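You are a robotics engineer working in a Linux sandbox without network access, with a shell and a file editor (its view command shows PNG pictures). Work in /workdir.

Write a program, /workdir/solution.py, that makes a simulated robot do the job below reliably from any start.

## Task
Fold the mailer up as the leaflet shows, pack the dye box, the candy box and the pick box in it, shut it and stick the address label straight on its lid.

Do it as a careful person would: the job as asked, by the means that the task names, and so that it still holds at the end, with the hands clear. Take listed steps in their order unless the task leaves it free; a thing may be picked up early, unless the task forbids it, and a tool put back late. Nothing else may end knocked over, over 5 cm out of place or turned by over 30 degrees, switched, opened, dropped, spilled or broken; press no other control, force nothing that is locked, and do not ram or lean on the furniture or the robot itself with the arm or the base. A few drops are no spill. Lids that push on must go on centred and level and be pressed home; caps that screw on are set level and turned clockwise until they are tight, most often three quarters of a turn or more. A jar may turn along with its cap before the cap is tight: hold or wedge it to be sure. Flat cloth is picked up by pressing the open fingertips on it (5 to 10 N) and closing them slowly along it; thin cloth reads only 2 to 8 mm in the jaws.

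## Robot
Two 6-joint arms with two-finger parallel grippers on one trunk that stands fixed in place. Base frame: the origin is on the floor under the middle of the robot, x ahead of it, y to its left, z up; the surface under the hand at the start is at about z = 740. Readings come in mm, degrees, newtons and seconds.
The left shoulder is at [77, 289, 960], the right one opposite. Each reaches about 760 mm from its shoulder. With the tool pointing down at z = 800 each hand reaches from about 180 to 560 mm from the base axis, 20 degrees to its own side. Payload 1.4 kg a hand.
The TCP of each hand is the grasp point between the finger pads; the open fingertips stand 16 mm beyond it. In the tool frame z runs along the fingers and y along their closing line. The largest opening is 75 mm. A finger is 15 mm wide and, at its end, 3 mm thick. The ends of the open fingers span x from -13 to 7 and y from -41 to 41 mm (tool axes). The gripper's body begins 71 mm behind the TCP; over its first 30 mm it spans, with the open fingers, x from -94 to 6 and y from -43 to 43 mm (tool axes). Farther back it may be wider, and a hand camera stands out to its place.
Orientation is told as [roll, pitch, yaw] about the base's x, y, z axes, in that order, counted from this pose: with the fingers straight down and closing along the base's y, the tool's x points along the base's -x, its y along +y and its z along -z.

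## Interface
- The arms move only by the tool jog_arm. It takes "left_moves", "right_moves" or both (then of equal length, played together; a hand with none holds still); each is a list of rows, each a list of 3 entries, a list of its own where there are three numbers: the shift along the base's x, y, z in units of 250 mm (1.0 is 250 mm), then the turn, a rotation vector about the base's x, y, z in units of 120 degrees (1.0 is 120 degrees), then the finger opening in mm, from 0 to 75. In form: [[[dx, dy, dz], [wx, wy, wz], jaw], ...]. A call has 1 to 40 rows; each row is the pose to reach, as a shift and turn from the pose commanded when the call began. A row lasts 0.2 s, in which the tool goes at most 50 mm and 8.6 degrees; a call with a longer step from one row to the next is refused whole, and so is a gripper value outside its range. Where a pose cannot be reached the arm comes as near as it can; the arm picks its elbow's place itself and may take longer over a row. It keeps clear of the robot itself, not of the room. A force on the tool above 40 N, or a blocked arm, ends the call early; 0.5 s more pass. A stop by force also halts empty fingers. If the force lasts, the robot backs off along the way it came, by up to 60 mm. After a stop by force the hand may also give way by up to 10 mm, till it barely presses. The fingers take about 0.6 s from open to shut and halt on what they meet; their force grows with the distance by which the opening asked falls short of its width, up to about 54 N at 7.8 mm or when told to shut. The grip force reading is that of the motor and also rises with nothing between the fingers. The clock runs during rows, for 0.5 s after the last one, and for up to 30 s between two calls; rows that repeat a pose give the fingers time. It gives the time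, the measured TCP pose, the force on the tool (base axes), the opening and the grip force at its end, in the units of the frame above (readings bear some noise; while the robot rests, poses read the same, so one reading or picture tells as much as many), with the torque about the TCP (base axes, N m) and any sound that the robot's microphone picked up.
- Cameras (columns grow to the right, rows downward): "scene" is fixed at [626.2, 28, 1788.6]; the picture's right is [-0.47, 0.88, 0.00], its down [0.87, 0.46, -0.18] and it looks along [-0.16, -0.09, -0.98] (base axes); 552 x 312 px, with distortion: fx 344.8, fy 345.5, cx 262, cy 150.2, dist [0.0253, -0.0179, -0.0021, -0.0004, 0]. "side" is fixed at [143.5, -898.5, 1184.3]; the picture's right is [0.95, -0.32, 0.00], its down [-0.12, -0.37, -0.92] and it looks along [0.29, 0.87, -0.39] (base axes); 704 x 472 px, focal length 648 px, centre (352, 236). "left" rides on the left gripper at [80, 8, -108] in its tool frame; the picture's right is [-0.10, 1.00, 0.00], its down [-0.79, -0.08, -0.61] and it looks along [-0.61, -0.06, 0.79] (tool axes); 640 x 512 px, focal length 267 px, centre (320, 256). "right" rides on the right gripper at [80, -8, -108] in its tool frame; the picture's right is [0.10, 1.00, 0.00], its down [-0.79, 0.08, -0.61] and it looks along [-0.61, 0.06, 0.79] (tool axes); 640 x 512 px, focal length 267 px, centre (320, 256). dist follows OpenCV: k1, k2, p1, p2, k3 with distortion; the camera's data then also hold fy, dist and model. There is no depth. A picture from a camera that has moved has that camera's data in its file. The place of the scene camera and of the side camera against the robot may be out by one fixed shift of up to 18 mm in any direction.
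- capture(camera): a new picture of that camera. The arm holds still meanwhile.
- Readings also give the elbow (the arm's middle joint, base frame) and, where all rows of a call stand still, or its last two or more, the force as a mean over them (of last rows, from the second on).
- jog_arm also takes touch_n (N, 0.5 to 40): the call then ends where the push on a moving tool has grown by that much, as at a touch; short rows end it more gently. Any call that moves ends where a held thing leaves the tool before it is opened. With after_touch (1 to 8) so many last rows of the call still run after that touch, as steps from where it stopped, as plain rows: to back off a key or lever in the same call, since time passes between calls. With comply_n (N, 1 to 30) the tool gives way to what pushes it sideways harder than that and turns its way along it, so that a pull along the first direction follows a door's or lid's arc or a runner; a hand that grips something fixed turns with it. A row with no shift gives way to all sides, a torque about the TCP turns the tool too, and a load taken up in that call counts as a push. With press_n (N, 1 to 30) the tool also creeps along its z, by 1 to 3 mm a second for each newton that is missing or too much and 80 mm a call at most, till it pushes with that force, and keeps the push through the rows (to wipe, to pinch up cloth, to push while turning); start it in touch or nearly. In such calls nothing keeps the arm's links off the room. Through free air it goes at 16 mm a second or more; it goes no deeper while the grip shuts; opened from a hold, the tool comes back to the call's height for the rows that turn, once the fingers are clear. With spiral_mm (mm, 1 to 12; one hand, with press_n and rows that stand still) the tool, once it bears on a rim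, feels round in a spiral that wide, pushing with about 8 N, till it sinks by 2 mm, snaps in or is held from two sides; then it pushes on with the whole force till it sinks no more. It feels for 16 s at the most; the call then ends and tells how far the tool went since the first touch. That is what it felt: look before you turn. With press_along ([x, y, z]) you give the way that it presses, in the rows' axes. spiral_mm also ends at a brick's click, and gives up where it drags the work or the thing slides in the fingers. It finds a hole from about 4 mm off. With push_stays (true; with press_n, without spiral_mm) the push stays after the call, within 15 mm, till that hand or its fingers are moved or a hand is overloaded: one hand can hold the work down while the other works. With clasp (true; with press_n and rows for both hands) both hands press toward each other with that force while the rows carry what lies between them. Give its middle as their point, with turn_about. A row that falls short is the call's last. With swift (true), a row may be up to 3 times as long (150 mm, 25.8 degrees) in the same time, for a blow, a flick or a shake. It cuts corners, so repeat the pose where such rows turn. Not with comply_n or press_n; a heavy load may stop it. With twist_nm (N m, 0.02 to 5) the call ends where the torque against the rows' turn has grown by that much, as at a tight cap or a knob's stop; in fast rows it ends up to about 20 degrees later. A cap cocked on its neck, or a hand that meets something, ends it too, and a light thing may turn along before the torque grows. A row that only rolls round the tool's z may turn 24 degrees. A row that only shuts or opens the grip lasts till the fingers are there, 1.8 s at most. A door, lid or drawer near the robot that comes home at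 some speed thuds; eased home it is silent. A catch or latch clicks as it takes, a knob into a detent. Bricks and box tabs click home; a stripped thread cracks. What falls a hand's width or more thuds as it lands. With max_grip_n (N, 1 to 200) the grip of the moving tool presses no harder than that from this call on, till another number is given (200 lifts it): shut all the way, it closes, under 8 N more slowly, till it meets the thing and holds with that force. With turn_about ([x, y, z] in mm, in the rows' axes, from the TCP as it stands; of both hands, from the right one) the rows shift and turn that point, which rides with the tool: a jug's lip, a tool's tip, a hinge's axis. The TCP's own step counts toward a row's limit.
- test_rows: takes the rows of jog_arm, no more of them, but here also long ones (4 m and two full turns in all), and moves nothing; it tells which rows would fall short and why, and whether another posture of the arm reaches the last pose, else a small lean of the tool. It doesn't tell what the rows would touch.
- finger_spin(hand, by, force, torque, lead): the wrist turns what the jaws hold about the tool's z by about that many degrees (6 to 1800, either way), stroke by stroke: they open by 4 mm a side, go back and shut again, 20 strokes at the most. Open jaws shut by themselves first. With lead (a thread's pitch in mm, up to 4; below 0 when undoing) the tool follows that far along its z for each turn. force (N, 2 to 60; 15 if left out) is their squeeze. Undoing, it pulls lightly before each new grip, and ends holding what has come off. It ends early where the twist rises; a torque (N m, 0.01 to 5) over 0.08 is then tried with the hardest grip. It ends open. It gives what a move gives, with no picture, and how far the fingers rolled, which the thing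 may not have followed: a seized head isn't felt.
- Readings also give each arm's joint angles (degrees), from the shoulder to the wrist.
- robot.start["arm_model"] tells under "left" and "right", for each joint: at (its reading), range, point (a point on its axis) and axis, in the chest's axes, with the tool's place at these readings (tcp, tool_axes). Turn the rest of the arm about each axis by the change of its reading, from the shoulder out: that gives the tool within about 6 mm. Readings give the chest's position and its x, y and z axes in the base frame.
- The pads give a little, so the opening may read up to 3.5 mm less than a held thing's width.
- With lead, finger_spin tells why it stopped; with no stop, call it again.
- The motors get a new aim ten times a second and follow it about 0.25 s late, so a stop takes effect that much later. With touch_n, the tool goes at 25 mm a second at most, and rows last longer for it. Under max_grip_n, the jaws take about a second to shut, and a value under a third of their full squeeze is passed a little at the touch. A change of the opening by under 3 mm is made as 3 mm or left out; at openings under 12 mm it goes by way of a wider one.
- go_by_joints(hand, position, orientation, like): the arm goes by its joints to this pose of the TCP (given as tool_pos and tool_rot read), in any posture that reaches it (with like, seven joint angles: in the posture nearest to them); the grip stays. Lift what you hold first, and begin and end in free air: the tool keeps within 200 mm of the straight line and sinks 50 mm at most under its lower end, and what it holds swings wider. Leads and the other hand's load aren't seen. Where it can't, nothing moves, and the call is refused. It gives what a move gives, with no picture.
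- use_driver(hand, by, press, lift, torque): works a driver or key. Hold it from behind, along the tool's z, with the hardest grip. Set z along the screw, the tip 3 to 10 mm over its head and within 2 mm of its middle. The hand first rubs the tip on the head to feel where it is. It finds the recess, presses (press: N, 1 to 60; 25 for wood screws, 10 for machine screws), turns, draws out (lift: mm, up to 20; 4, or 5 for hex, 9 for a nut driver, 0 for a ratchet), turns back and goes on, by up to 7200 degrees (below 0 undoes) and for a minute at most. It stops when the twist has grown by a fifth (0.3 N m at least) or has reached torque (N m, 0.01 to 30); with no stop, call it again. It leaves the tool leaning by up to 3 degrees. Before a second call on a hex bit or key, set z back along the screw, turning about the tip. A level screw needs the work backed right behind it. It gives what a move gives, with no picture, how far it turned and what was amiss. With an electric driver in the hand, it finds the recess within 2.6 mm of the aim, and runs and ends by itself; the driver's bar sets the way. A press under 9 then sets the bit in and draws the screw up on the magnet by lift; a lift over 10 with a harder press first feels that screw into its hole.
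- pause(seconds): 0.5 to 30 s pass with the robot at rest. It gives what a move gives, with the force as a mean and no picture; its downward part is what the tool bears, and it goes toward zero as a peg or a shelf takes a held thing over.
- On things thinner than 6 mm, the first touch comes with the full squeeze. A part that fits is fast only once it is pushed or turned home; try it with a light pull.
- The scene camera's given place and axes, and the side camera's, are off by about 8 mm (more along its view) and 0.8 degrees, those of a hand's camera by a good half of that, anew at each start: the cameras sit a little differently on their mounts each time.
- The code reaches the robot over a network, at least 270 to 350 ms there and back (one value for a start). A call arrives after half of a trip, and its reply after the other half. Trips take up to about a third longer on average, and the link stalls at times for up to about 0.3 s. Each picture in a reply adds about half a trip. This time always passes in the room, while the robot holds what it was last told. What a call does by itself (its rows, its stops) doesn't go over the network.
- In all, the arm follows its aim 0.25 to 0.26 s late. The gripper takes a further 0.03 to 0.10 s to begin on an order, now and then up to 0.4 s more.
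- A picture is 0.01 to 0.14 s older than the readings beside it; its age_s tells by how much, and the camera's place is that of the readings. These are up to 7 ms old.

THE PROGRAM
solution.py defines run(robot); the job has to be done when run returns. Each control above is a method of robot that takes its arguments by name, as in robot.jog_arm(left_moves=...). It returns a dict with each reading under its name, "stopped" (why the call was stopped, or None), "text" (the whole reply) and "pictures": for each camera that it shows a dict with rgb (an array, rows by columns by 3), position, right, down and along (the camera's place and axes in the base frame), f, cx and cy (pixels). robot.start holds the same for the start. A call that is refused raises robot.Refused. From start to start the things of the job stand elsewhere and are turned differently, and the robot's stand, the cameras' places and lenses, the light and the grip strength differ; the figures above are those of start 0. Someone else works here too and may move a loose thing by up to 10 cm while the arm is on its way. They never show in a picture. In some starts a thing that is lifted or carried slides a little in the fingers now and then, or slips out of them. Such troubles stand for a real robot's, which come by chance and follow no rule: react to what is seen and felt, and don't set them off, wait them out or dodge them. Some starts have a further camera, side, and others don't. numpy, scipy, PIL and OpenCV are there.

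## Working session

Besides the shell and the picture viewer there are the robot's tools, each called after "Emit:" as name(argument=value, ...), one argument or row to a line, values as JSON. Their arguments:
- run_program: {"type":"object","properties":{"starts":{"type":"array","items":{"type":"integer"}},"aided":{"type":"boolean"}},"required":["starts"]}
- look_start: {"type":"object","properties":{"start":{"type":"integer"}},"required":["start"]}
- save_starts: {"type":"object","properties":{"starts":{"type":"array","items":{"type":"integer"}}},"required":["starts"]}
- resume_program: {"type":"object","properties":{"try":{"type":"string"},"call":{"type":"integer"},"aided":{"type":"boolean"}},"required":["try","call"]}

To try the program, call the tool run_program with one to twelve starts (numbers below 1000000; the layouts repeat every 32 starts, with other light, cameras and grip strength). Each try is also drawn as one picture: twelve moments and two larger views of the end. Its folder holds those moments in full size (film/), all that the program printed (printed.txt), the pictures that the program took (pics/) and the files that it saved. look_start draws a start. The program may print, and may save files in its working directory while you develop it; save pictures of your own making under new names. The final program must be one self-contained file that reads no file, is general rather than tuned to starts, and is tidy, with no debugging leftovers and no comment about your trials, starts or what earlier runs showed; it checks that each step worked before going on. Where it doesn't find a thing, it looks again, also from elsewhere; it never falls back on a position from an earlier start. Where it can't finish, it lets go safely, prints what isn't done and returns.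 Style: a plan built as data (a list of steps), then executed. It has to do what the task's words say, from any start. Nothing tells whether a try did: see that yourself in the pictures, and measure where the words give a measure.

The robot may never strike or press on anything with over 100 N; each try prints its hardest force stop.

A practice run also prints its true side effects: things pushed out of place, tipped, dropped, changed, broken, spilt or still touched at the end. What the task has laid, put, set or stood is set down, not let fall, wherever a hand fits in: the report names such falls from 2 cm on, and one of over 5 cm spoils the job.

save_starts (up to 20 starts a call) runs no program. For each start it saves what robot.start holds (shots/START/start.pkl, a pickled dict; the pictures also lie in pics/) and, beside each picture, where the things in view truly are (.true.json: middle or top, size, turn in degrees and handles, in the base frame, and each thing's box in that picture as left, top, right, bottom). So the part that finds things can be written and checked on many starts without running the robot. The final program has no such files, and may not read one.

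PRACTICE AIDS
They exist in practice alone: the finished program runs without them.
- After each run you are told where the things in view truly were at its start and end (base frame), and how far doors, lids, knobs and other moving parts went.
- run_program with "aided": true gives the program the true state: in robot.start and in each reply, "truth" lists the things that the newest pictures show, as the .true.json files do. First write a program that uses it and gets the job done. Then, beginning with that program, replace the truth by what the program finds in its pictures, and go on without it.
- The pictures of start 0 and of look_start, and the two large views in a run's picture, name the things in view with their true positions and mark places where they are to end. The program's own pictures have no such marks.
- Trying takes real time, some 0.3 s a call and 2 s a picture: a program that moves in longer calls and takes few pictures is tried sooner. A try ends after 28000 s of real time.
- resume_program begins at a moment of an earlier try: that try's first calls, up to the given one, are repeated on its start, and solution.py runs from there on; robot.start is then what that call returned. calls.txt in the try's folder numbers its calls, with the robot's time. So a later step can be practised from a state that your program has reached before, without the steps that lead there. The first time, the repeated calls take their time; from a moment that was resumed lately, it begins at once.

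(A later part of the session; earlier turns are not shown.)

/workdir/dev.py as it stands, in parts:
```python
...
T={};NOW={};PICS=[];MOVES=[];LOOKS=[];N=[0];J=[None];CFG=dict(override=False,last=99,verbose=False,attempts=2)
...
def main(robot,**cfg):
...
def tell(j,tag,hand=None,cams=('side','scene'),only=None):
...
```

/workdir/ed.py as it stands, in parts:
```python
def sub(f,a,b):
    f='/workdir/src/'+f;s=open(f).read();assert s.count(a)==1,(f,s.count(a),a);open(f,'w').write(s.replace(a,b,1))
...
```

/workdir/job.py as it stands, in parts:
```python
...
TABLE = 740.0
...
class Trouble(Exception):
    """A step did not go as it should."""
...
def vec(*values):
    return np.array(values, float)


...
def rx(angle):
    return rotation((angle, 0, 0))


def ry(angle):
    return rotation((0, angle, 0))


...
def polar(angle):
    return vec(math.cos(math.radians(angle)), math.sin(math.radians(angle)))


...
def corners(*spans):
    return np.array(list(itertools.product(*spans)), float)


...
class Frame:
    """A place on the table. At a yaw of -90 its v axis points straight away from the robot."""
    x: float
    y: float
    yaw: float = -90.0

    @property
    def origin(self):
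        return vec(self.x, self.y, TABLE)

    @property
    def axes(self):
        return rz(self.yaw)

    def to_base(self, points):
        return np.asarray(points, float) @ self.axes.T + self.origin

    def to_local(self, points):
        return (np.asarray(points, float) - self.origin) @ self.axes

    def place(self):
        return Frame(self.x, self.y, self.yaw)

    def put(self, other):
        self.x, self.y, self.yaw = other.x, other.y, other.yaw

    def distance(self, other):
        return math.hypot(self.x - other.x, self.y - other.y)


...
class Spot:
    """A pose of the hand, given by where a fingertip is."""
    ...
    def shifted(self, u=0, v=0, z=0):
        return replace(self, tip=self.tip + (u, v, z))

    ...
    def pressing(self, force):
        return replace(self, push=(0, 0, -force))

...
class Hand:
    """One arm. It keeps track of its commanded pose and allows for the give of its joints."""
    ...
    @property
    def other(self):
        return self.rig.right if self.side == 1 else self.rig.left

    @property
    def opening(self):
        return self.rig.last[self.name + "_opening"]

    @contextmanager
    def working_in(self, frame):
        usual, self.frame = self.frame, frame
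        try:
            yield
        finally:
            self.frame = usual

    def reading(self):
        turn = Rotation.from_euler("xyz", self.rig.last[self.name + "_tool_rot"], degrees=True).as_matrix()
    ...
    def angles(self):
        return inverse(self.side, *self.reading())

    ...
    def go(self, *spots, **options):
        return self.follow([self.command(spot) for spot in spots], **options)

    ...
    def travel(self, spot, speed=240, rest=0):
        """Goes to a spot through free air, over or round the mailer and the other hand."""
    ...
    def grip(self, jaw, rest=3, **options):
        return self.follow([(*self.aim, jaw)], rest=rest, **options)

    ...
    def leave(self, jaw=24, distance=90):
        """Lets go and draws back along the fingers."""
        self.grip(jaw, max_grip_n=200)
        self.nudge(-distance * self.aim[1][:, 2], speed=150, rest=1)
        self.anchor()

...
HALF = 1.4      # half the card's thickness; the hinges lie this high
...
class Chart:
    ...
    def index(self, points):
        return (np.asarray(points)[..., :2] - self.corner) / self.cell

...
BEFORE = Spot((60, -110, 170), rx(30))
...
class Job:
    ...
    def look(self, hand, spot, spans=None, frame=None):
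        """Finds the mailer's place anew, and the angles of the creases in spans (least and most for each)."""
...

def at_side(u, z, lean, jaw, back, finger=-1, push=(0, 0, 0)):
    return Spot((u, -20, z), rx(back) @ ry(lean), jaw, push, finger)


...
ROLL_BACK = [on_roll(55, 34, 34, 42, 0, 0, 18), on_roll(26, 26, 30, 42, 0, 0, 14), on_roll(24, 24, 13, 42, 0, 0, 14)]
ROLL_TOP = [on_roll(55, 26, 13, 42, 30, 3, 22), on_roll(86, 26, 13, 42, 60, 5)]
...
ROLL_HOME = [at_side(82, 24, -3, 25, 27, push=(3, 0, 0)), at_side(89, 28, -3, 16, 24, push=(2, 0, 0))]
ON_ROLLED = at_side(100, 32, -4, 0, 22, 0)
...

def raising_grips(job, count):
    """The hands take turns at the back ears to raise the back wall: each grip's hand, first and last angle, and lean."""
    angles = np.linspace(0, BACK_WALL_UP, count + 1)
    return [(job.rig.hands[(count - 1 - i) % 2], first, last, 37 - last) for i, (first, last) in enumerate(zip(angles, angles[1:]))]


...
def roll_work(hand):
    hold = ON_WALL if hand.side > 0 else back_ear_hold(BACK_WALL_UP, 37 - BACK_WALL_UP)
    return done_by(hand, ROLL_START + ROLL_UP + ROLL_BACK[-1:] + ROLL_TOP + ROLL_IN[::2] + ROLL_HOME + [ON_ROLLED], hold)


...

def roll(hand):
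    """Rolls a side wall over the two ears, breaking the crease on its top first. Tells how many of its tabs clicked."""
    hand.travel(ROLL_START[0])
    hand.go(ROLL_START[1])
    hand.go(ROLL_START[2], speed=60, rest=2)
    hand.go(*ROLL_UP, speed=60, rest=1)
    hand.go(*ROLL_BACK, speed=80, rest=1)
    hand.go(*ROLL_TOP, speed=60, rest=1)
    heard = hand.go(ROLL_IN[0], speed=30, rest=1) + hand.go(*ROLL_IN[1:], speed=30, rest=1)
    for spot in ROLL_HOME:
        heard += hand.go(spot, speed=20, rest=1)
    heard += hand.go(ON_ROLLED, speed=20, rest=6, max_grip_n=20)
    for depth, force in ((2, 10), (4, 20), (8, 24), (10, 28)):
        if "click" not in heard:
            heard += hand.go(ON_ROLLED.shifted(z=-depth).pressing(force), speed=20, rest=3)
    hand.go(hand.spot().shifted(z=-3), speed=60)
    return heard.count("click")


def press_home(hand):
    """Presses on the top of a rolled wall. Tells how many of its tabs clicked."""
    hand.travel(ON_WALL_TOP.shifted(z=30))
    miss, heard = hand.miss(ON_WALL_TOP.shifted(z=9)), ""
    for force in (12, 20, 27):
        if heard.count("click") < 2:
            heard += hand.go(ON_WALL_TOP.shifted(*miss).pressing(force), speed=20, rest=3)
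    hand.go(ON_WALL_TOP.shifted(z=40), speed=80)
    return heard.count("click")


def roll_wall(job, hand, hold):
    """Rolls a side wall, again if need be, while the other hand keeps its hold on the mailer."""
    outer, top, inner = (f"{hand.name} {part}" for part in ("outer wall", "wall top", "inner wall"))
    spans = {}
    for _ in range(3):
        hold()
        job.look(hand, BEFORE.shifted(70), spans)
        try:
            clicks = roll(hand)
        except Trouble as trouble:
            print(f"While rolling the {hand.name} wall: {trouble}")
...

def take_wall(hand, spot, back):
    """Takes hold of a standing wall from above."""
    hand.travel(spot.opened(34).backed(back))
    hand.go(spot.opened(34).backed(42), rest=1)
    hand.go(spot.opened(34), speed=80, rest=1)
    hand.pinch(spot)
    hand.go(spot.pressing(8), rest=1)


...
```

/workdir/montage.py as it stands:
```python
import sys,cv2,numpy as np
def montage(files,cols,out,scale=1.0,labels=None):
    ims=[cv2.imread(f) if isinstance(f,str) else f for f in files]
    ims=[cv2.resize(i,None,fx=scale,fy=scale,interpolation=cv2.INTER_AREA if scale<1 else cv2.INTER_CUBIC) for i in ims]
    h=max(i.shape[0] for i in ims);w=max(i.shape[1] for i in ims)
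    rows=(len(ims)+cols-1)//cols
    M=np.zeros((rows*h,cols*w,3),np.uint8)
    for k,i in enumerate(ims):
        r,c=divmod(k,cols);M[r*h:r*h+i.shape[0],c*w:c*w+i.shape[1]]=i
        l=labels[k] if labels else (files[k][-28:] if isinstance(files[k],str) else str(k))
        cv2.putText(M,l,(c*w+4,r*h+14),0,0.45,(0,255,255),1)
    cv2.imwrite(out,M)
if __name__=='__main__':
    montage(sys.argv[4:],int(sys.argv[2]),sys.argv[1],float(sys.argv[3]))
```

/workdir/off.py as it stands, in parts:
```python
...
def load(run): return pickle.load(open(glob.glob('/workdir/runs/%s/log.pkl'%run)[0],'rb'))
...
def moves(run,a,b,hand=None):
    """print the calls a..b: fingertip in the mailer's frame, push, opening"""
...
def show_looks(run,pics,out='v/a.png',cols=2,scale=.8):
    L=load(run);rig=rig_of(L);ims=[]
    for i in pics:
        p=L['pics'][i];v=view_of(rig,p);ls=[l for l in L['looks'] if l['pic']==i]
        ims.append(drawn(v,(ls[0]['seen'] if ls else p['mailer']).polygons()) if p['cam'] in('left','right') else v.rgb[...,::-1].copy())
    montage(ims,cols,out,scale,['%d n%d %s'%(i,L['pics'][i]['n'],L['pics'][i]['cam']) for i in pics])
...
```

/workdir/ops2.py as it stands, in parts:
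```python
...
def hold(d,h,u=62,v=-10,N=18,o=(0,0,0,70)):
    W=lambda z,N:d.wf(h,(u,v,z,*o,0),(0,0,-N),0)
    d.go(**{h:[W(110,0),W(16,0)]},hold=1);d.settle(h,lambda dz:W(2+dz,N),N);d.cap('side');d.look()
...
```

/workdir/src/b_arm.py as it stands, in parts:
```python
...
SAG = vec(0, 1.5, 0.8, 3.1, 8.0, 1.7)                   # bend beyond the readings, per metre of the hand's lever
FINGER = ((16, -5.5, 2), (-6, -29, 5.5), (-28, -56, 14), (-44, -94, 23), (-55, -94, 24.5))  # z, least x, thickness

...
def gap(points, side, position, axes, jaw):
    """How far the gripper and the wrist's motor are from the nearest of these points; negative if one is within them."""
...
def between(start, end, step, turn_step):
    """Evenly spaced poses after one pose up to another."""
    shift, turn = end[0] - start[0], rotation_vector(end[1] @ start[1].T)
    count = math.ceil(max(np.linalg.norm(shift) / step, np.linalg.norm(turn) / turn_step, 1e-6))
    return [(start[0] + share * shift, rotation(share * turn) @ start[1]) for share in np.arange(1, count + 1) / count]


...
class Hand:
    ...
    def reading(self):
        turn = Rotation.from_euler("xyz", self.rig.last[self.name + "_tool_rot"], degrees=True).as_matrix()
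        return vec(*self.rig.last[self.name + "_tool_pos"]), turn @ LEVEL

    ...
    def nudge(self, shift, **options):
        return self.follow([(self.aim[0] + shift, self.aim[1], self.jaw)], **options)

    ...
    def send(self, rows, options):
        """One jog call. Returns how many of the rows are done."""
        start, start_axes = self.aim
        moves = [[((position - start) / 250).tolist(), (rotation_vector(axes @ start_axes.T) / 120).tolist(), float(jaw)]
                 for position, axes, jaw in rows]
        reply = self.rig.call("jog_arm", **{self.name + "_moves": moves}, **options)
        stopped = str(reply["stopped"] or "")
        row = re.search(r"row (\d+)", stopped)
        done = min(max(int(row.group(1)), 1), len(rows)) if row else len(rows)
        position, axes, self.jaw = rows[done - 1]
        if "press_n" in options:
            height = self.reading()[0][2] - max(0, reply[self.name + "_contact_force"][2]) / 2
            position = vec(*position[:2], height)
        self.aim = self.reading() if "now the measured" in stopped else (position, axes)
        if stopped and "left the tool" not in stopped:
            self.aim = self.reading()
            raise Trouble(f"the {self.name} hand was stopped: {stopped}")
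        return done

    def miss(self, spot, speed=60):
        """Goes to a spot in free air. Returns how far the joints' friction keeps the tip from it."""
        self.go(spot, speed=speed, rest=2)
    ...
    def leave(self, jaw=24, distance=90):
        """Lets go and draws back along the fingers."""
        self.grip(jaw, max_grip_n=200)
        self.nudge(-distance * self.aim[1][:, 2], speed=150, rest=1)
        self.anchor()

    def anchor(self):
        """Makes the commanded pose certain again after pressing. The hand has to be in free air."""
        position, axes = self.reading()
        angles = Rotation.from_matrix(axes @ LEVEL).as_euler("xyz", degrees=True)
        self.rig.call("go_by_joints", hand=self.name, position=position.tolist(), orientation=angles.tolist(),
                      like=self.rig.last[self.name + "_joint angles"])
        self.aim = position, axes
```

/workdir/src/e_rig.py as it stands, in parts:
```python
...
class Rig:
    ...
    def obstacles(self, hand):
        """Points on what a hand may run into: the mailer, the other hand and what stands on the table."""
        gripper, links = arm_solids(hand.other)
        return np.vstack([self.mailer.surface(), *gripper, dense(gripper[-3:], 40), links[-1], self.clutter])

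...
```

```bash
cd /workdir; cat ed.py; python3 - <<'E'
from ed import *
import re
s=open('src/h_fold.py').read()
a=s.index("def at_side(");b=s.index("def raising_grips")
s=s[:a]+'''def at_side(u, z, lean, jaw, back, push=(0, 0, 0)):
    """The inner fingertip at a side wall; the farther the hand leans back, the farther it reaches along the wall."""
    return Spot((u, np.interp(back, (27, 50), (-20, 30)), z), rx(back) @ ry(lean), jaw, push, -1)


def on_roll(outer, inner, radius, lean, jaw, force, back):
    """The inner finger against the inner wall, with the outer wall at one angle and the inner one folded on by another."""
    normal = polar(outer + inner - 90)
    top = vec(103.3, HALF) + 70 * polar(outer) + 6.8 * polar(outer + max(inner / 4, min(90, inner - 42)))
    u, z = top + radius * polar(outer + inner) + HALF * normal
    return at_side(u, z, lean, jaw, back, (-force * normal[0], 0, -force * normal[1]))


def on_rolled(jaw, height=38, force=0):
    """The fingers astride a rolled wall, with the palm over its top."""
    return Spot((104.7 - jaw / 2, 30, height), rx(50), jaw).pressing(force)


ROLL_START = [at_side(265, 80, 30, 0, 10), at_side(270, 28, 42, 0, 10), at_side(265, 10, 42, 0, 10)]
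ROLL_UP = [at_side(225, 10, 42, 0, 10), at_side(200, 13, 42, 0, 10), on_roll(24, 28, 15, 42, 0, 0, 14),
           on_roll(55, 26, 15, 42, 30, 3, 22), on_roll(86, 26, 15, 42, 60, 5, 27)]
ROLL_IN = [at_side(87, 90, 40, 56, 27, (-6, 0, -2)), at_side(72, 83, 36, 50, 27, (-3, 0, -3)),
           on_roll(90, 95, 34, 30, 48, 5, 34), on_roll(90, 120, 38, 16, 48, 5, 44), on_roll(90, 145, 42, 4, 42, 4, 50)]


'''+s[b:]
s=s.replace("ROLL_START + ROLL_UP + ROLL_BACK[-1:] + ROLL_TOP + ROLL_IN[::2] + ROLL_HOME + [ON_ROLLED], hold)","ROLL_START + ROLL_UP[1:] + ROLL_IN[::2] + [on_rolled(10, 26)], hold)")
open('src/h_fold.py','w').write(s)
s=open('src/i_fold.py').read()
a=s.index("def roll(hand)");b=s.index("def take_wall")
s=s[:a]+'''def roll(hand):
    """Rolls a side wall over the two ears, pushing near its top so that both creases there break. Returns what was heard."""
    hand.travel(ROLL_START[0])
    hand.go(ROLL_START[1])
    hand.go(ROLL_START[2], speed=60, rest=2)
    hand.go(*ROLL_UP, speed=60, rest=1)
    hand.go(*ROLL_IN, speed=35, rest=1)
    heard = hand.go(on_rolled(30, 40), on_rolled(16), speed=25, rest=1)
    heard += hand.go(replace(on_rolled(9), grip=0), speed=25, rest=7, max_grip_n=25)
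    if hand.opening < 6:
        raise Trouble("the wall has not come along")
    return heard


def press_home(hand, heard):
    """The palm presses a rolled wall down while the fingers, without squeezing, guide its tabs to their slots."""
    height = 29
    for attempt, jaw in enumerate((9.6, 9.0, 10.2, 8.4)):
        if heard.count("click") > (attempt < 2):
            break
        heard += hand.go(on_rolled(13.5, 36), speed=30, rest=1, max_grip_n=200) + hand.go(on_rolled(jaw, 34), rest=2)
        for _ in range(5):
            heard += hand.go(on_rolled(jaw, height, 12), speed=15, rest=2)
            if heard.count("click") > 1 or hand.force > 29:
                break
            height -= min(3, (33 - hand.force) / 5)
        for opening, squeeze in ((13.5, 200), (jaw - 2, 200), (jaw - 2, 2)):
            if heard.count("click") < 2:
                heard += hand.grip(opening, 4, max_grip_n=squeeze)
        height += 1
    hand.go(on_rolled(20), speed=40, max_grip_n=200)
    return "click" in heard


def roll_wall(job, hand, hold):
    """Rolls a side wall, again if need be, while the other hand keeps its hold on the mailer."""
    outer, top, inner = (f"{hand.name} {part}" for part in ("outer wall", "wall top", "inner wall"))
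    spans = {}
    for _ in range(4):
        hold()
        job.look(hand, BEFORE.shifted(70), spans)
        try:
            home = press_home(hand, roll(hand))
        except Trouble as trouble:
            print(f"While rolling the {hand.name} wall: {trouble}")
            home = False
        hand.leave(24 if home else 40, 85)
        if home:
            job.mailer.angles.update({outer: 90, top: 80.5, inner: 99, "front wall": 90, "back wall": 90,
                                      f"{hand.name} back ear": 90, f"{hand.name} front ear": 90})
            return
        job.mailer.angles.update({outer: 50, top: 35, inner: 70})
        spans = {outer: (0, 95), top: (0, 90), inner: (0, 100)}
    raise Trouble(f"the {hand.name} wall does not click home")


'''+s[b:]
open('src/i_fold.py','w').write(s)
s=open('src/b_arm.py').read()
s=s.replace('''    @contextmanager
    def working_in''','''    @property
    def force(self):
        return np.linalg.norm(self.rig.last[self.name + "_contact_force"])

    @contextmanager
    def working_in''')
open('src/b_arm.py','w').write(s)
E
cat > exp.py <<'E'
import dev,job,traceback
from dev import *
WATCH={'shut_lid':('side',),'take_label':('side','hand'),'stick_label':('side','hand'),'fold_flap':('side',),'press_home':('side',)}
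_follow=Hand.follow
def follow(hand,*a,**k):
    heard=_follow(hand,*a,**k);st=[f for f in traceback.extract_stack() if f.filename.endswith('job.py')]
    names=[f.name for f in st]
    for f in st:
        if f.name in WATCH and not {'rest','look','held_by_front','picture'}&set(names):
            j=J[0];n0=len(PICS)
            tell(j,' %s:%d %s%s'%(f.name,f.lineno,hand.name[0],'C'*heard.count('click')),hand,[hand.name if c=='hand' else c for c in WATCH[f.name]],{'press_home':(hand.name+' wall top',hand.name+' inner'),'take_label':(),'stick_label':()}.get(f.name,('lid','flap')))
            if 'label' in f.name: print('      L',T['address label']['centre'],T['address label']['yaw'])
    return heard
Hand.follow=follow
def run(robot): dev.main(robot,override=True,attempts=1,verbose=True)
E
python3 build.py; timeout 500 python3 dry.py 18 2>&1 | tail -30 | cut -c1-220
```

```text
def sub(f,a,b):
    f='/workdir/src/'+f;s=open(f).read();assert s.count(a)==1,(f,s.count(a),a);open(f,'w').write(s.replace(a,b,1))
def between(f,a,b,new):
    f='/workdir/src/'+f;s=open(f).read();i=s.index(a);k=s.index(b,i+1) if b else len(s);open(f,'w').write(s[:i]+new+s[k:])
== 18 calls 390 time 751 cpu 32
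  FAILED 11 Trouble('the right wall does not click home') ['fold_right_wall:1785', 'roll_wall:1764']
```

```bash
cd /workdir; cat dry.py
```

```text
"""dry run with an ideal robot: reach, clearances, call counts (development only)"""
from off import *
import io,contextlib
class Ideal:
    class Refused(Exception): pass
    def __init__(s,read): s.start=s.r={k:v for k,v in read.items() if k not in('pictures','truth')};s.r['time']=0;s.n=0;s.job=None;s.log=[];s.width=2.2;s.quiet=False
    def put(s,h,p,R,jaw):
        s.r=dict(s.r);s.r[h+'_tool_pos']=list(p);s.r[h+'_tool_rot']=list(Rotation.from_matrix(R@LEVEL).as_euler('xyz',degrees=True));s.r[h+'_opening']=jaw;s.r['stopped']=None;s.r['heard']='' if s.quiet else 'click, click'
    def jog_arm(s,**k):
        s.n+=1
        for hand in s.job.rig.hands:
            rows=k.get(hand.name+'_moves')
            if not rows: continue
            p0,R0=hand.aim;where=[f.name for f in __import__('traceback').extract_stack() if f.filename.endswith('job.py') and f.name not in('send','call','follow','go','perform')]
            s.quiet='roll' in where
            g,l=arm_solids(hand.other);other=np.vstack([*g,dense(g[-3:],30)]);card=s.job.mailer.surface();prev=(vec(0,0,0),UPRIGHT)
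            for d,w,jaw in rows:
                d,W=vec(*d)*250,rotation(vec(*w)*120);p,R=p0+d,W@R0
                if np.linalg.norm(d-prev[0])>50.01 or np.linalg.norm(rotation_vector(W@prev[1].T))>8.6: s.log.append(('STEP',where[-2:],-99))
                prev=d,W;s.r['time']+=.2
                q=inverse(hand.side,p,R);pt,Rt,_=hand.calibration.true_pose(q)
                if leeway(hand.side,p,R)<1.01: s.log.append(('reach '+hand.name[0],where[-2:],leeway(hand.side,p,R)))
                for tag,pts,lim in (('other',other,25),('clutter',s.job.rig.clutter,8),('card',card,10 if where[-1]=='travel' else -99),('slab',SLABP,8)):
                    x=gap(pts,hand.side,pt,Rt,jaw) if len(pts) else 99
                    if x<lim: s.log.append((tag+' '+hand.name[0],where[-2:],x))
                x=wgap(dense(s.job.mailer.polygons(),10),hand.side,pt,Rt)
                if x<15: s.log.append(('WRIST '+hand.name[0],where[-2:],x))
            if set(where)&{'move_box','put_in_mailer'}: width=s.box
            else: width=2.2
            s.put(hand.name,p,R,max(jaw,width) if jaw==0 else jaw)
        s.r['time']+=.9;return s.r
    def go_by_joints(s,**k): s.n+=1;return s.r
    def pause(s,seconds): s.r['time']+=seconds;return s.r
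def wgap(points,side,position,axes):
    wrist=position-axes@WRIST;out=np.cross(axes[:,2],(300*side-wrist[1],wrist[0]-60,0));out/=np.linalg.norm(out)
    l=(points-wrist)@out;r=np.linalg.norm(points-wrist-l[:,None]*out,axis=1)
    return clearance(np.abs(l-52)-52,r-34)
SLABP=corners((166,140,110),range(-450,451,25),(855,))
job.Rig.shoot=lambda s,h=None:(setattr(s.robot,'n',s.robot.n+1),V())[1]
class V:
    open=1
    def hide(s,*a): pass
    def cover(s,*a): return 1
job.locate=lambda views,m,spans,far=False:(m.changed(),1)
_st=job.stroke
def stroke(hand,leaf,angle,top,tilt):
    _st(hand,leaf,angle,top,tilt);hand.rig.mailer.angles[leaf.crease]=18 if angle<6 else 31 if angle<22 else 60
job.stroke=stroke
_tu=job.crease_front_wall
def crease_front_wall(j):
    j.mailer.angles['front wall']=30;_tu(j)
PLAN[6]=(PLAN[6][0],crease_front_wall,())
job.Hand.push=lambda s:vec(0,0,-20)
_ep=job.ear_push
_mb=job.move_box
def move_box(j,hand,name,*a,**k):
    j.rig.robot.box=BOXES[name][1]-1;return _mb(j,hand,name,*a,**k)
job.move_box=move_box
_pm=job.put_in_mailer
def put_in_mailer(j,hand,name):
    j.rig.robot.box=BOXES[name][1]-1;return _pm(j,hand,name)
job.put_in_mailer=put_in_mailer
job.slip=lambda *a:(0,0)
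job.bare=lambda v:0
job.print=lambda *a:None
def lim(j,hand,name):
    j.picture(hand,INTO);return 1000*(j.mailer.distance(j.boxes[name])<60),0
job.look_into_mailer=lim
def dry(s,scenes=pickle.load(open('v/scenes.pkl','rb')),last=99):
    r=Ideal(pickle.load(open('/workdir/shots/28/start.pkl','rb')));j=Job(r);r.job=j
    b,j.boxes,j.label,j.table=copy.deepcopy(scenes[s]);j.mailer.put(b);j.rig.clutter=j.table.clutter()
    job.find_box=lambda v,name,c:j.boxes[name];job.find_label=lambda v,c:j.label
    look=job.look_at_leaf
    def look_at_leaf(j,hand,leaf):
        if 'ear' in leaf.crease and hand.other.spot().tip[2]<20 and getattr(j,'seen',None)==leaf.crease: j.mailer.angles[leaf.crease]=87
        j.seen=leaf.crease if hand.other.spot().tip[2]<20 else None
        return look(j,hand,leaf)
    job.look_at_leaf=look_at_leaf;out=[];t0=time.process_time()
    for h in j.rig.hands: rest(h)
    r.log=[]
    try:
        for i,(title,action,args) in list(enumerate(PLAN))[1:last+1]:
            action(j,*[getattr(j.rig,a,a) for a in args]);worst={}
            for tag,where,x in r.log: k=tag+' '+'/'.join(where);worst[k]=min(worst.get(k,99),x)
            r.log=[]
            if worst: out.append('  %d M%.0f,%.0f,%.0f '%(i,j.mailer.x,j.mailer.y,j.mailer.yaw)+'; '.join('%s %.0f'%kv for kv in worst.items()))
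    except Exception as e:
        import traceback;out.append('  FAILED %d %r %s'%(i,e,[f.name+':%d'%f.lineno for f in traceback.extract_tb(e.__traceback__)][1:]))
    job.look_at_leaf=look
    print('==',s,'calls',r.n,'time %.0f cpu %.0f'%(r.r['time'],time.process_time()-t0));print('\n'.join(out),flush=True);return j
if __name__=='__main__':
    for s in sys.argv[1:]: dry(int(s))
```

```bash
cd /workdir; sed -i "s/            else: width=2.2/            else: width=9 if 'roll' in where else 2.2/" dry.py; timeout 500 python3 dry.py 18 2>&1 | tail -30 | cut -c1-260
```

```text
== 18 calls 591 time 1142 cpu 41
  11 M384,-34,-90 slab r leave/nudge -1
  12 M384,-34,-90 WRIST l fold_left_wall/grip 12; WRIST l fold_left_wall/nudge 9; card l rest/travel 6; slab l leave/nudge -1
  13 M384,-34,-90 WRIST r set_box_down/miss 14
  17 M384,-34,-90 WRIST r held_by_front/take_wall 14; WRIST r take_wall/pinch 14
  20 M384,-34,-90 clutter r take_label -2
  21 M384,-34,-90 slab r stick_label 4; other r stick_label 11
```

Emit:
resume_program(
  try="114_start18",
  call=406,
  aided=true,
)

```text
start 18: the program ran to its end; ended at 933 s after 72 calls; force stops 0; side effects: none; picture: runs/127_start18/film.png
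truly, at the start (base frame, mm): mailer middle [354.0, -52.0, 741.0], turned -74.0 degrees; dye box middle [370.0, 246.0, 748.0], turned -12.0 degrees; mailer inside top [357.0, -51.0, 743.0], turned -74.0 degrees; candy box middle [491.0, 242.0, 748.0], turned -127.0 degrees; pick box middle [468.0, -352.0, 748.0], turned 160.0 degrees; address label middle [573.0, -320.0, 815.0], turned -86.0 degrees; mailer left outer wall middle [315.0, 81.0, 741.0], turned to -0.0 degrees (shut 90.0, open 0.0); mailer left wall top middle [305.0, 118.0, 741.0], turned to 0.0 degrees (shut 90.0, open 0.0); mailer left inner wall middle [294.0, 154.0, 741.0], turned to 0.0 degrees (shut 90.0, open 0.0); mailer left back ear middle [408.0, 95.0, 741.0], turned to 0.0 degrees (shut 90.0, open 0.0); mailer left front ear middle [230.0, 43.0, 741.0], turned to -0.0 degrees (shut 90.0, open 0.0); mailer back wall middle [444.0, -27.0, 741.0], turned to -0.0 degrees (shut 90.0, open 0.0); mailer front wall middle [263.0, -78.0, 741.0], turned to 0.0 degrees (shut 90.0, open 0.0); mailer left lid wing middle [500.0, 112.0, 741.0], turned to 0.0 degrees (shut 90.0, open 0.0); mailer lid middle [533.0, -1.0, 741.0], turned to -0.0 degrees (shut 90.0, open 0.0); mailer right outer wall middle [392.0, -186.0, 741.0], turned to -0.0 degrees (shut 90.0, open 0.0)
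truly, at the end (base frame, mm): mailer middle [374.0, -31.0, 741.0], turned -89.0 degrees; dye box middle [302.0, 287.0, 748.0], turned -90.0 degrees; mailer inside top [378.0, -31.0, 743.0], turned -89.0 degrees; candy box middle [482.0, 262.0, 748.0], turned 150.0 degrees; pick box middle [455.0, -374.0, 748.0], turned 178.0 degrees; address label middle [573.0, -320.0, 815.0], turned -86.0 degrees; fresh egg middle [318.0, 406.0, 772.0], turned -90.0 degrees; fresh egg middle [390.0, 406.0, 772.0], turned -90.0 degrees; fresh egg middle [318.0, 468.0, 772.0], turned -90.0 degrees; mailer right lid wing middle [441.0, -149.0, 869.0], turned to 0.5 degrees (shut 90.0, open 0.0); pulp tray middle [354.0, 468.0, 749.0], turned -90.0 degrees; mailer right wall top middle [375.0, -132.0, 812.0], turned to 88.7 degrees (shut 90.0, open 0.0); fresh egg middle [318.0, 530.0, 772.0], turned -90.0 degrees; mailer left inner wall middle [371.0, 181.0, 753.0], turned to 18.1 degrees (shut 90.0, open 0.0); mailer right front ear middle [341.0, -132.0, 776.0], turned to 89.5 degrees (shut 90.0, open 0.0); mailer right outer wall middle [375.0, -135.0, 777.0], turned to 89.6 degrees (shut 90.0, open 0.0)
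truly, parts that move: mailer left outer wall turns from 90 (shut) to 0 (open) degrees: -0 at the start, -0 to 1 on the way, -0 at the end; mailer left wall top turns from 90 (shut) to 0 (open) degrees: 0 at the start, 0 to 0.8 on the way, 0.7 at the end; mailer left inner wall turns from 90 (shut) to 0 (open) degrees: 0 at the start, 0 to 18.1 on the way, 18.1 at the end; mailer left back ear turns from 90 (shut) to 0 (open) degrees: 0 at the start, 0 to 98.3 on the way, 87.5 at the end; mailer left front ear turns from 90 (shut) to 0 (open) degrees: -0 at the start, -0 to 89.8 on the way, 76.8 at the end; mailer back wall turns from 90 (shut) to 0 (open) degrees: -0 at the start, -0 to 88.4 on the way, 87 at the end; mailer front wall turns from 90 (shut) to 0 (open) degrees: 0 at the start, 0 to 88.5 on the way, 88.5 at the end; mailer left lid wing turns from 90 (shut) to 0 (open) degrees: 0 at the start, 0 to 1.1 on the way, 1 at the end
1.0, 743.0] -95.0 RIW=97 RWT=74
 press_home:1731 r p2 tip [95.5 32.3 38.4] jaw 12.0 F [-6. -3.  9.] M [388.0, -31.0, 743.0] -95.0 RIW=106 RWT=70
 press_home:1733 r p3 tip [95.3 33.2 33.3] jaw 10.6 F [-5.  1. 16.] M [387.0, -30.0, 741.0] -94.0 RIW=108 RWT=70
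 press_home:1733 r p4 tip [95.  33.7 31.2] jaw 10.6 F [-4. -1. 17.] M [387.0, -30.0, 741.0] -94.0 RIW=108 RWT=70
 press_home:1733 r p5 tip [94.8 34.7 28.3] jaw 10.4 F [-5. -2. 17.] M [387.0, -30.0, 741.0] -94.0 RIW=109 RWT=69
 press_home:1733 r p6 tip [95.7 34.1 25.7] jaw 10.4 F [-8. -3. 29.] M [387.0, -30.0, 741.0] -94.0 RIW=109 RWT=69
 press_home:1739 r p7 tip [94.1 35.  27. ] jaw 13.7 F [-8. -4. 28.] M [387.0, -30.0, 741.0] -94.0 RIW=109 RWT=69
 press_home:1739 r p8 tip [95.  35.3 26.8] jaw 9.7 F [-9. -4. 28.] M [387.0, -30.0, 741.0] -94.0 RIW=110 RWT=69
 press_home:1739 r p9 tip [95.  35.4 26.8] jaw 9.7 F [-8. -3. 28.] M [387.0, -30.0, 741.0] -94.0 RIW=110 RWT=69
 press_home:1731 r p10 tip [96.1 29.  35.5] jaw 13.6 F [ 0. -0. -3.] M [385.0, -31.0, 742.0] -95.0 RIW=109 RWT=69
 press_home:1731 r p11 tip [97.3 29.3 34.4] jaw 9.9 F [-0.  1.  4.] M [385.0, -31.0, 742.0] -95.0 RIW=110 RWT=69
 press_home:1733 r p12 tip [97.9 30.  23.4] jaw 10.1 F [-12.  -3.  31.] M [385.0, -31.0, 741.0] -95.0 RIW=110 RWT=69
 press_home:1739 r p13 tip [96.3 31.  24.3] jaw 13.3 F [-10.  -2.  29.] M [385.0, -30.0, 741.0] -94.0 RIW=109 RWT=70
 press_home:1739 r p14 tip [97.5 30.8 23.5] jaw 9.7 F [-10.  -4.  30.] M [385.0, -30.0, 741.0] -94.0 RIW=110 RWT=69
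 press_home:1739 r p15 tip [96.9 31.5 24.2] jaw 9.9 F [-12.  -3.  29.] M [385.0, -30.0, 741.0] -94.0 RIW=110 RWT=69
 press_home:1731 r p16 tip [95.6 30.4 36.9] jaw 13.9 F [ 2.  1. -3.] M [385.0, -30.0, 742.0] -94.0 RIW=110 RWT=69
 press_home:1731 r p17 tip [96.9 30.7 35.9] jaw 10.2 F [-2. -1.  2.] M [385.0, -31.0, 741.0] -95.0 RIW=110 RWT=69
 press_home:1733 rCC p18 tip [97.1 30.  23.8] jaw 9.9 F [-9. -2. 28.] M [385.0, -31.0, 741.0] -95.0 RIW=91 RWT=90
 press_home:1741 r p19 tip [93.3 29.9 37.2] jaw 20.0 F [ 0. -2. -3.] M [385.0, -31.0, 741.0] -95.0 RIW=90 RWT=90
11 fold_right_wall n459 t909 M 381,-36,-97 d-4,-5,-2 LBE=97 RIW=90 RWT=90 ROW=90
   look 20 n 461 share 0.32 
   look 20 n 461 share 0.32 
   look 21 n 463 share 0.29 
Could not roll the left wall: the mailer is not to be found
   n 465 ['fold_left_wall:1790', 'look:1147']
FAILED 12 n 476 RuntimeError('step') []
end M 381,-36,-97 d7,-5,-8 LIW=18 LBE=97 RIW=90 RWT=89 ROW=90 RBE=90 RFE=90 LFE=89 BW=87 FW=86 real 170
```

```bash
cd /workdir; head -3 runs/127*/printed.txt; python3 -c "
from off import *
moves('127_start18',412,423,'right')
show_looks('127_start18',[3,18,20,21],scale=1)"
```

```text
resumed 114_start18_11_406_829.6.pkl dt 0.4
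   look 0 n 411 share 0.55 
 press_home:1731 r p1 tip [94.4 30.6 38.5] jaw 14.8 F [-4. -3.  7.] M [387.0, -31.0, 743.0] -95.0 RIW=97 RWT=74
412 842 travel:406  r tip [269.7 -20.2  75.6] jaw 0.0 push [ 2. -4.  9.] F [-1.  2. -0.]  
413 843 roll:1714  r tip [271.7 -26.4  26. ] jaw 0.0 push [-1.  1.  2.] F [-2.  1.  1.]  
414 844 roll:1715  r tip [266.  -21.7   9. ] jaw 0.0 push [-0. -0.  1.] F [-0.  0.  3.]  
415 849 roll:1716  r tip [122.6 -17.6  74.3] jaw 59.9 push [-3.  5. -1.] F [ 2. -2. -1.]  
416 853 roll:1717  r tip [96.  23.1 31. ] jaw 42.1 push [ 2. 10. -8.] F [-2. -1.  3.]  
417 856 roll:1718  r tip [93.2 30.9 39.3] jaw 17.4 push [ 2. -1. -0.] F [-3. -2.  0.]  
418 859 roll:1719  r tip [94.  30.8 39. ] jaw 14.8 push [ 2. -3.  2.] F [-0. -0.  2.]  
419 860 press_home:1731  r tip [94.4 30.6 38.5] jaw 14.8 push [ 1.  4. -6.] F [-4. -3.  7.]  
421 862 press_home:1731  r tip [95.5 32.3 38.4] jaw 12.0 push [ 0.  6. -9.] F [-6. -3.  9.]  
423 865 press_home:1733  r tip [95.3 33.2 33.3] jaw 10.6 push [  2.  -0. -17.] F [-5.  1. 16.]  
```

View /workdir/v/a.png

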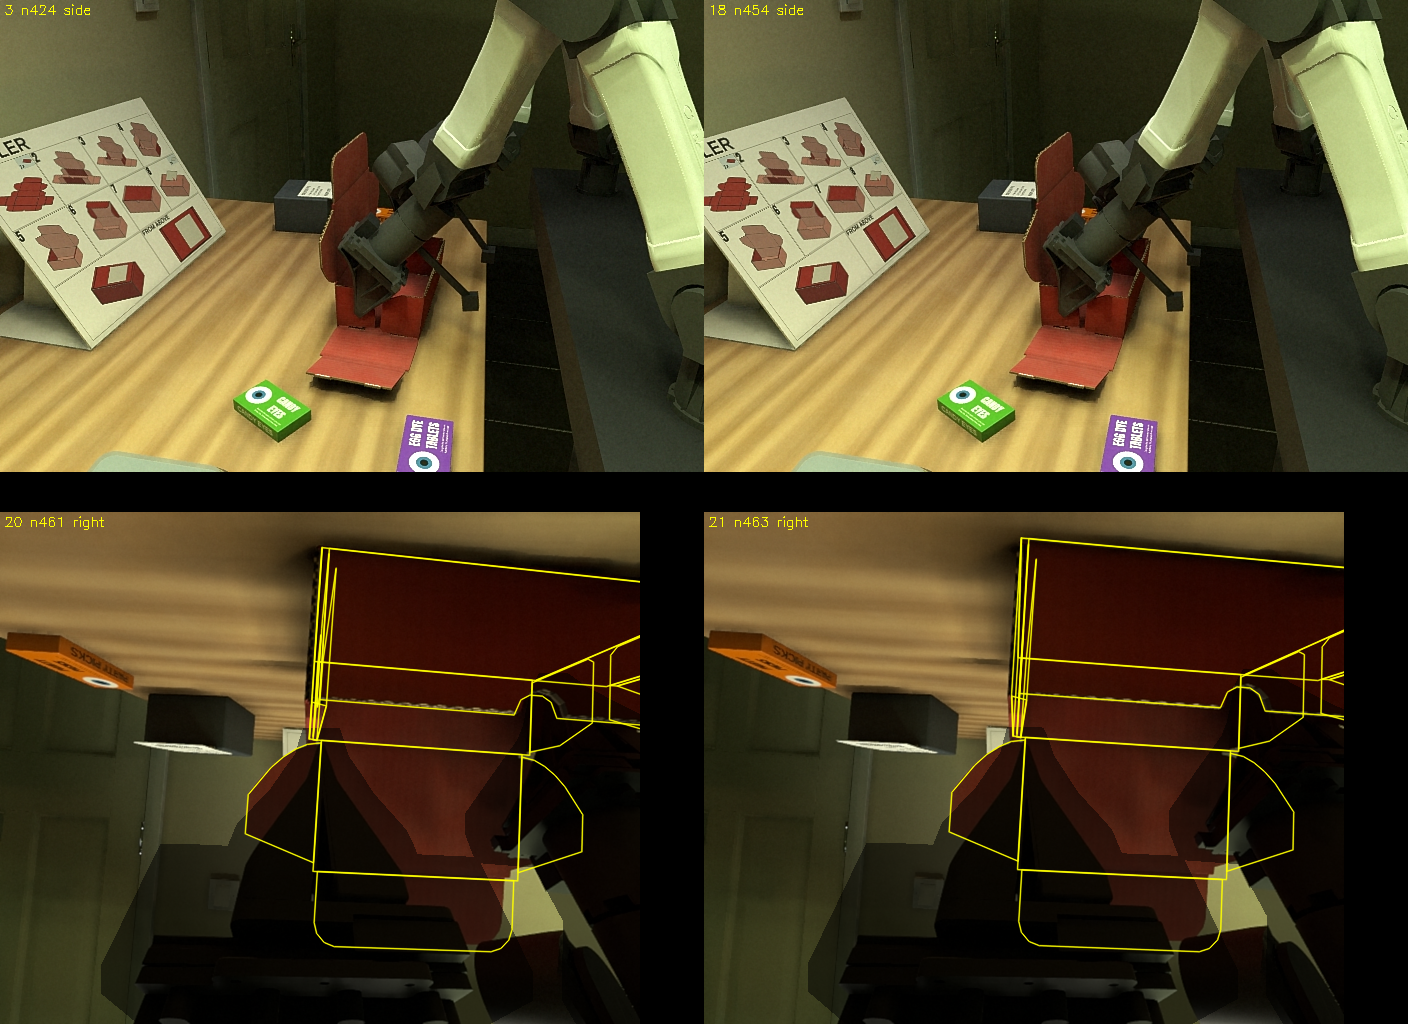

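```bash
cd /workdir; python3 -c "
from off import *
moves('127_start18',455,476,'right')
L=load('127_start18')
for m in L['moves']:
    if 457<=m['n']<=464: print(m['n'],m['control'],m['kw'],m['read']['right_tool_pos'],m['read']['right_tool_rot'],m['read']['right_joint angles'],m['aim']['right'][0])
"; grep -n "^45[6-9]\|^46[0-4]\|^5[0-9] " runs/127*/calls.txt | cut -c1-250 | head
```

```text
455 904 press_home:1741  r tip [93.3 29.9 37.2] jaw 20.0 push [ 1. -3.  3.] F [ 0. -2. -3.]  
457 906 grip:409  r tip [93.4 29.4 37.7] jaw 23.9 push [ 0.  1. -1.] F [ 2.  1. -3.]  
458 908 nudge:412  r tip [ 93.7 -32.8  92. ] jaw 23.9 push [ 2. -6.  6.] F [ 1.  2. -2.]  
459 909 anchor:483  r tip [ 92.6 -32.   92.8] jaw 23.9 push [-0.  0. -0.] F [-1. -2.  0.]  
460 910 travel:406  r tip [ 93.1 -33.6  92.7] jaw 0.0 push [  95. -388.  348.] F [ 2.  0. -0.]  
462 912 travel:406  r tip [ 96.5 -38.1  94.4] jaw 0.0 push [ 126. -585.  550.] F [ 3.  1. -2.]  
464 915 travel:406  r tip [ 95.2 -35.8  94.4] jaw 0.0 push [ 117. -587.  550.] F [ 1.  1. -2.]  
467 917 nudge:412  r tip [ 95.3 -35.9  94.4] jaw 0.0 push [ 117. -587.  550.] F [ 2.  1. -2.]  
468 919 grip:409  r tip [ 95.3 -35.9  94.4] jaw 0.0 push [ 117. -587.  550.] F [ 2.  1. -2.]  
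469 920 nudge:412  r tip [ 95.3 -36.   94.4] jaw 0.0 push [ 117. -587.  550.] F [ 2.  2. -1.]  
470 921 anchor:483  r tip [ 95.3 -36.   94.4] jaw 0.0 push [ 117. -587.  550.] F [ 1.  2. -1.]  
471 924 travel:406  r tip [ 95.3 -36.   94.5] jaw 0.0 push [0. 0. 0.] F [ 2.  1. -2.]  
472 926 nudge:412  r tip [ 96.3 -35.9  96.8] jaw 0.0 push [ 1. -7.  7.] F [ 1.  1. -3.]  
473 927 grip:409  r tip [ 96.2 -35.5  97.8] jaw 28.0 push [ 0. -3.  4.] F [ 0. -2. -2.]  
474 928 nudge:412  r tip [ 96.2 -35.5  97.9] jaw 28.0 push [  63. -338.  359.] F [-1. -1. -1.]  
475 929 anchor:483  r tip [ 96.2 -35.5  97.8] jaw 28.0 push [ 0. -0.  0.] F [-0. -0. -1.]  
476 932 travel:406  r tip [311.  -16.9 198.3] jaw 28.0 push [  27.   99. -457.] F [-3. -0. -1.]  
457 jog_arm {'max_grip_n': 200} [387.6, -123.7, 789.6] [3.4, -49.5, -9.1] [38.4, 21.8, 0.0, 141.8, -24.2, 121.4, 34.1] [ 387.9 -125.1  789.6]
458 jog_arm {} [325.0, -116.3, 844.6] [3.6, -49.7, -9.0] [48.5, 2.2, 0.0, 146.6, -4.4, 127.5, 43.4] [ 387.9 -125.1  789.6]
459 go_by_joints {'hand': 'right', 'position': [325.0, -116.3, 844.6], 'orientation': [3.5999999999999996, -49.7, -9.0], 'like': [48.5, 2.2, 0.0, 146.6, -4.4, 127.5, 43.4]} [325.9, -115.3, 845.4] [3.7, -49.8, -9.1] [48.6, 2.2, 0.0, 146.3, -4.1, 127.5, 43.4] [ 323.2 -119.1  844.4]
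460 jog_arm {} [324.3, -115.7, 845.3] [3.6, -49.7, -8.8] [48.7, 2.1, 0.0, 146.5, -4.1, 127.5, 43.4] [ 325.  -116.3  844.6]
462 jog_arm {} [324.7, -115.2, 847.0] [4.0, -49.9, -9.1] [48.7, 1.7, 0.0, 146.5, -4.0, 127.5, 43.4] [256.  -74.9 927.1]
464 jog_arm {} [324.6, -115.3, 847.0] [4.0, -49.9, -9.1] [48.8, 1.6, 0.0, 146.5, -4.0, 127.5, 43.5] [ 233.1 -103.4  987.3]
50:50 73.7 s capture
51:51 78.4 s jog_arm
52:52 88.1 s jog_arm
53:53 88.4 s capture
54:54 90.7 s jog_arm
55:55 92.1 s jog_arm
56:56 93.9 s jog_arm
57:57 97.5 s jog_arm
58:58 98.7 s jog_arm
59:59 103.3 s jog_arm
```

```bash
cd /workdir; python3 -c "
from off import *
L=load('127_start18')
for m in L['moves']:
    if m['n'] in(458,460,462,464,469,471,474,476): print(m['n'],{k:v for k,v in m['read'].items() if not k.startswith(('left','chest','right_tool','right_f','right_c','right_g'))})
"; grep -n "text" dev.py
```

```text
458 {'stopped': None, 'time': 907.6, 'right_opening': 23.9, 'right_joint angles': [48.5, 2.2, 0.0, 146.6, -4.4, 127.5, 43.4], 'right_elbow': [80.1, -278.0, 1224.0], "right joints allow a turn about the tool's z of": [70.0, -170.0]}
460 {'stopped': None, 'time': 910.3, 'right_opening': 0.0, 'right_joint angles': [48.7, 2.1, 0.0, 146.5, -4.1, 127.5, 43.4], 'right_elbow': [78.9, -277.9, 1224.0], 'right hand out of reach, approached as far as the arm can': "row 1 (row 1: the arm would meet the robot's body; short by 39.0 mm and 7.0 degrees)", "right joints allow a turn about the tool's z of": [70.0, -170.0]}
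462 {'stopped': None, 'time': 912.5, 'right_opening': 0.0, 'right_joint angles': [48.7, 1.7, 0.0, 146.5, -4.0, 127.5, 43.4], 'right_elbow': [77.8, -278.8, 1224.1], 'right hand out of reach, approached as far as the arm can': "row 1 (row 1: the arm would meet the robot's body; short by 32.0 mm and 0.0 degrees)", "right joints allow a turn about the tool's z of": [70.0, -170.0]}
464 {'stopped': None, 'time': 914.9, 'right_mean force': [1.94, 1.3, -1.89], 'right_opening': 0.0, 'right_joint angles': [48.8, 1.6, 0.0, 146.5, -4.0, 127.5, 43.5], 'right_elbow': [77.8, -278.8, 1224.1], "right joints allow a turn about the tool's z of": [70.0, -170.0]}
469 {'stopped': None, 'time': 920.2, 'right_opening': 0.0, 'right_joint angles': [48.8, 1.6, 0.0, 146.5, -4.0, 127.5, 43.5], 'right_elbow': [77.8, -278.8, 1224.1]}
471 {'stopped': None, 'time': 924.4, 'right_opening': 0.0, 'right_joint angles': [48.8, 1.6, 0.0, 146.5, -4.0, 127.5, 43.5], 'right_elbow': [77.8, -278.8, 1224.1]}
474 {'stopped': None, 'time': 928.3, 'right_opening': 28.0, 'right_joint angles': [48.6, 0.9, 0.0, 146.0, -2.6, 127.5, 43.4], 'right_elbow': [76.0, -282.0, 1223.8], 'right hand out of reach, approached as far as the arm can': "row 1 (row 1: the arm would meet the robot's body; short by 23.0 mm and 0.0 degrees)", "right joints allow a turn about the tool's z of": [70.0, -170.0]}
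476 {'stopped': None, 'time': 931.6, 'right_opening': 28.0, 'right_joint angles': [-7.0, 9.8, 0.0, 99.3, 67.9, 90.1, -4.9], 'right_elbow': [123.9, -308.0, 1220.0], "right joints allow a turn about the tool's z of": [130.0, -110.0]}
15:    read={k:v for k,v in self.last.items() if k not in('pictures','truth','text')}
```

```bash
cd /workdir; grep -n "TRUNK\|^TABLE\|^CLUTTER" src/*.py | head; python3 - <<'E'
from ed import *
between('i_fold.py','    heard = hand.go(on_rolled(30, 40)','def roll_wall','''    heard = hand.go(on_rolled(30, 40), on_rolled(16), speed=25, rest=1)
    heard += hand.go(replace(on_rolled(9), grip=0), speed=25, rest=4, max_grip_n=200)
    if hand.opening < 6:
        raise Trouble("the wall has not come along")
    return heard


def press_home(hand, heard):
    """The palm presses a rolled wall down. The fingers squeeze its tabs to their slots, then let them sink in."""
    height = 29
    for attempt in range(3):
        for _ in range(5):
            heard += hand.go(on_rolled(14, height, 12), speed=15, rest=2)
            if heard.count("click") > 1 or hand.force > 28 + attempt:
                break
            height -= min(3, (33 - hand.force) / 5)
        for _ in range(2):
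            if heard.count("click") < 2:
                heard += hand.grip(0, 4) + hand.grip(14, 5)
        if heard.count("click") > (attempt < 1):
            hand.go(on_rolled(20), on_rolled(20, 95), speed=80)
            return
        heard += hand.go(on_rolled(14, 35), speed=30) + hand.grip(0, 4)
    raise Trouble("its tabs do not click")


''')
between('i_fold.py','''        try:
            home = press_home''','''    raise Trouble(f"the {hand.name} wall does not click''','''        try:
            press_home(hand, roll(hand))
            job.mailer.angles.update({outer: 90, top: 85, inner: 95, "front wall": 90, "back wall": 90,
                                      f"{hand.name} back ear": 90, f"{hand.name} front ear": 90})
            return
        except Trouble as trouble:
            print(f"While rolling the {hand.name} wall: {trouble}")
        hand.leave(40, 85)
        job.mailer.angles.update({outer: 50, top: 35, inner: 70})
        spans = {outer: (0, 95), top: (0, 90), inner: (0, 100)}
''')
sub('h_fold.py','Spot((104.7 - jaw / 2, 30, height)','Spot((min(99.5, 106 - jaw / 2), 28, height)')
sub('b_arm.py','''            raise Trouble(f"the {self.name} hand was stopped: {stopped}")
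''','''            raise Trouble(f"the {self.name} hand was stopped: {stopped}")
        if "would meet the robot" in reply["text"] and np.linalg.norm(self.aim[0] - self.reading()[0]) > 25:
            self.anchor()
            raise Trouble(f"the robot's own body is in the way of the {self.name} hand")
''')
between('b_arm.py','        """Lets go and draws back along','        self.anchor()','''        """Lets go and draws back along the fingers, or upward if the robot's foot is near."""
        self.grip(jaw, max_grip_n=200)
        back = -distance * self.aim[1][:, 2]
        clear = gap(FOOT, self.side, self.aim[0] + back, self.aim[1], jaw) > 20
        self.nudge(back if clear else (0, 0, 0.8 * distance), speed=150, rest=1)
''')
sub('b_arm.py','FINGER = (','FOOT = corners((120, 170), range(-450, 451, 30), (TABLE + 70, TABLE + 118))     # the robot\'s foot, which the arms keep off\nFINGER = (')
sub('e_rig.py','links[-1], self.clutter])','links[-1], self.clutter, FOOT])')
sub('e_rig.py','the mailer, the other hand and what stands on the table.','the mailer, the other hand, what stands on the table and the robot\'s foot.')
E
sed -i "s/s.r\['stopped'\]=None;/s.r['stopped']=None;s.r['text']='';/" dry.py
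python3 build.py; timeout 500 python3 dry.py 18 2>&1 | tail -30 | cut -c1-260
```

```text
src/a_geometry.py:18:TABLE = 740.0
src/d_view2.py:8:CLUTTER = 75        # what stands on the table is taken to be this high
src/d_view2.py:9:TRUNK = 150.0       # the robot's own foot reaches this far ahead
src/d_view2.py:86:        self.front = max(TRUNK, np.median([row[cells].min() for row, cells in zip(chart.x, free) if cells.sum() > 50]))
src/f_survey.py:92:    chart = Chart((TRUNK - 20, 850), (blank.y - 480, blank.y + 480))
== 18 calls 581 time 1130 cpu 54
  12 M384,-34,-90 WRIST l fold_left_wall/grip 12; WRIST l fold_left_wall/nudge 9; card l rest/travel 5
  13 M384,-34,-90 WRIST r set_box_down/miss 14
  17 M384,-34,-90 WRIST r held_by_front/take_wall 14; WRIST r take_wall/pinch 14
  20 M384,-34,-90 clutter r take_label -2
  21 M384,-34,-90 slab r stick_label 4; other r stick_label 11
```

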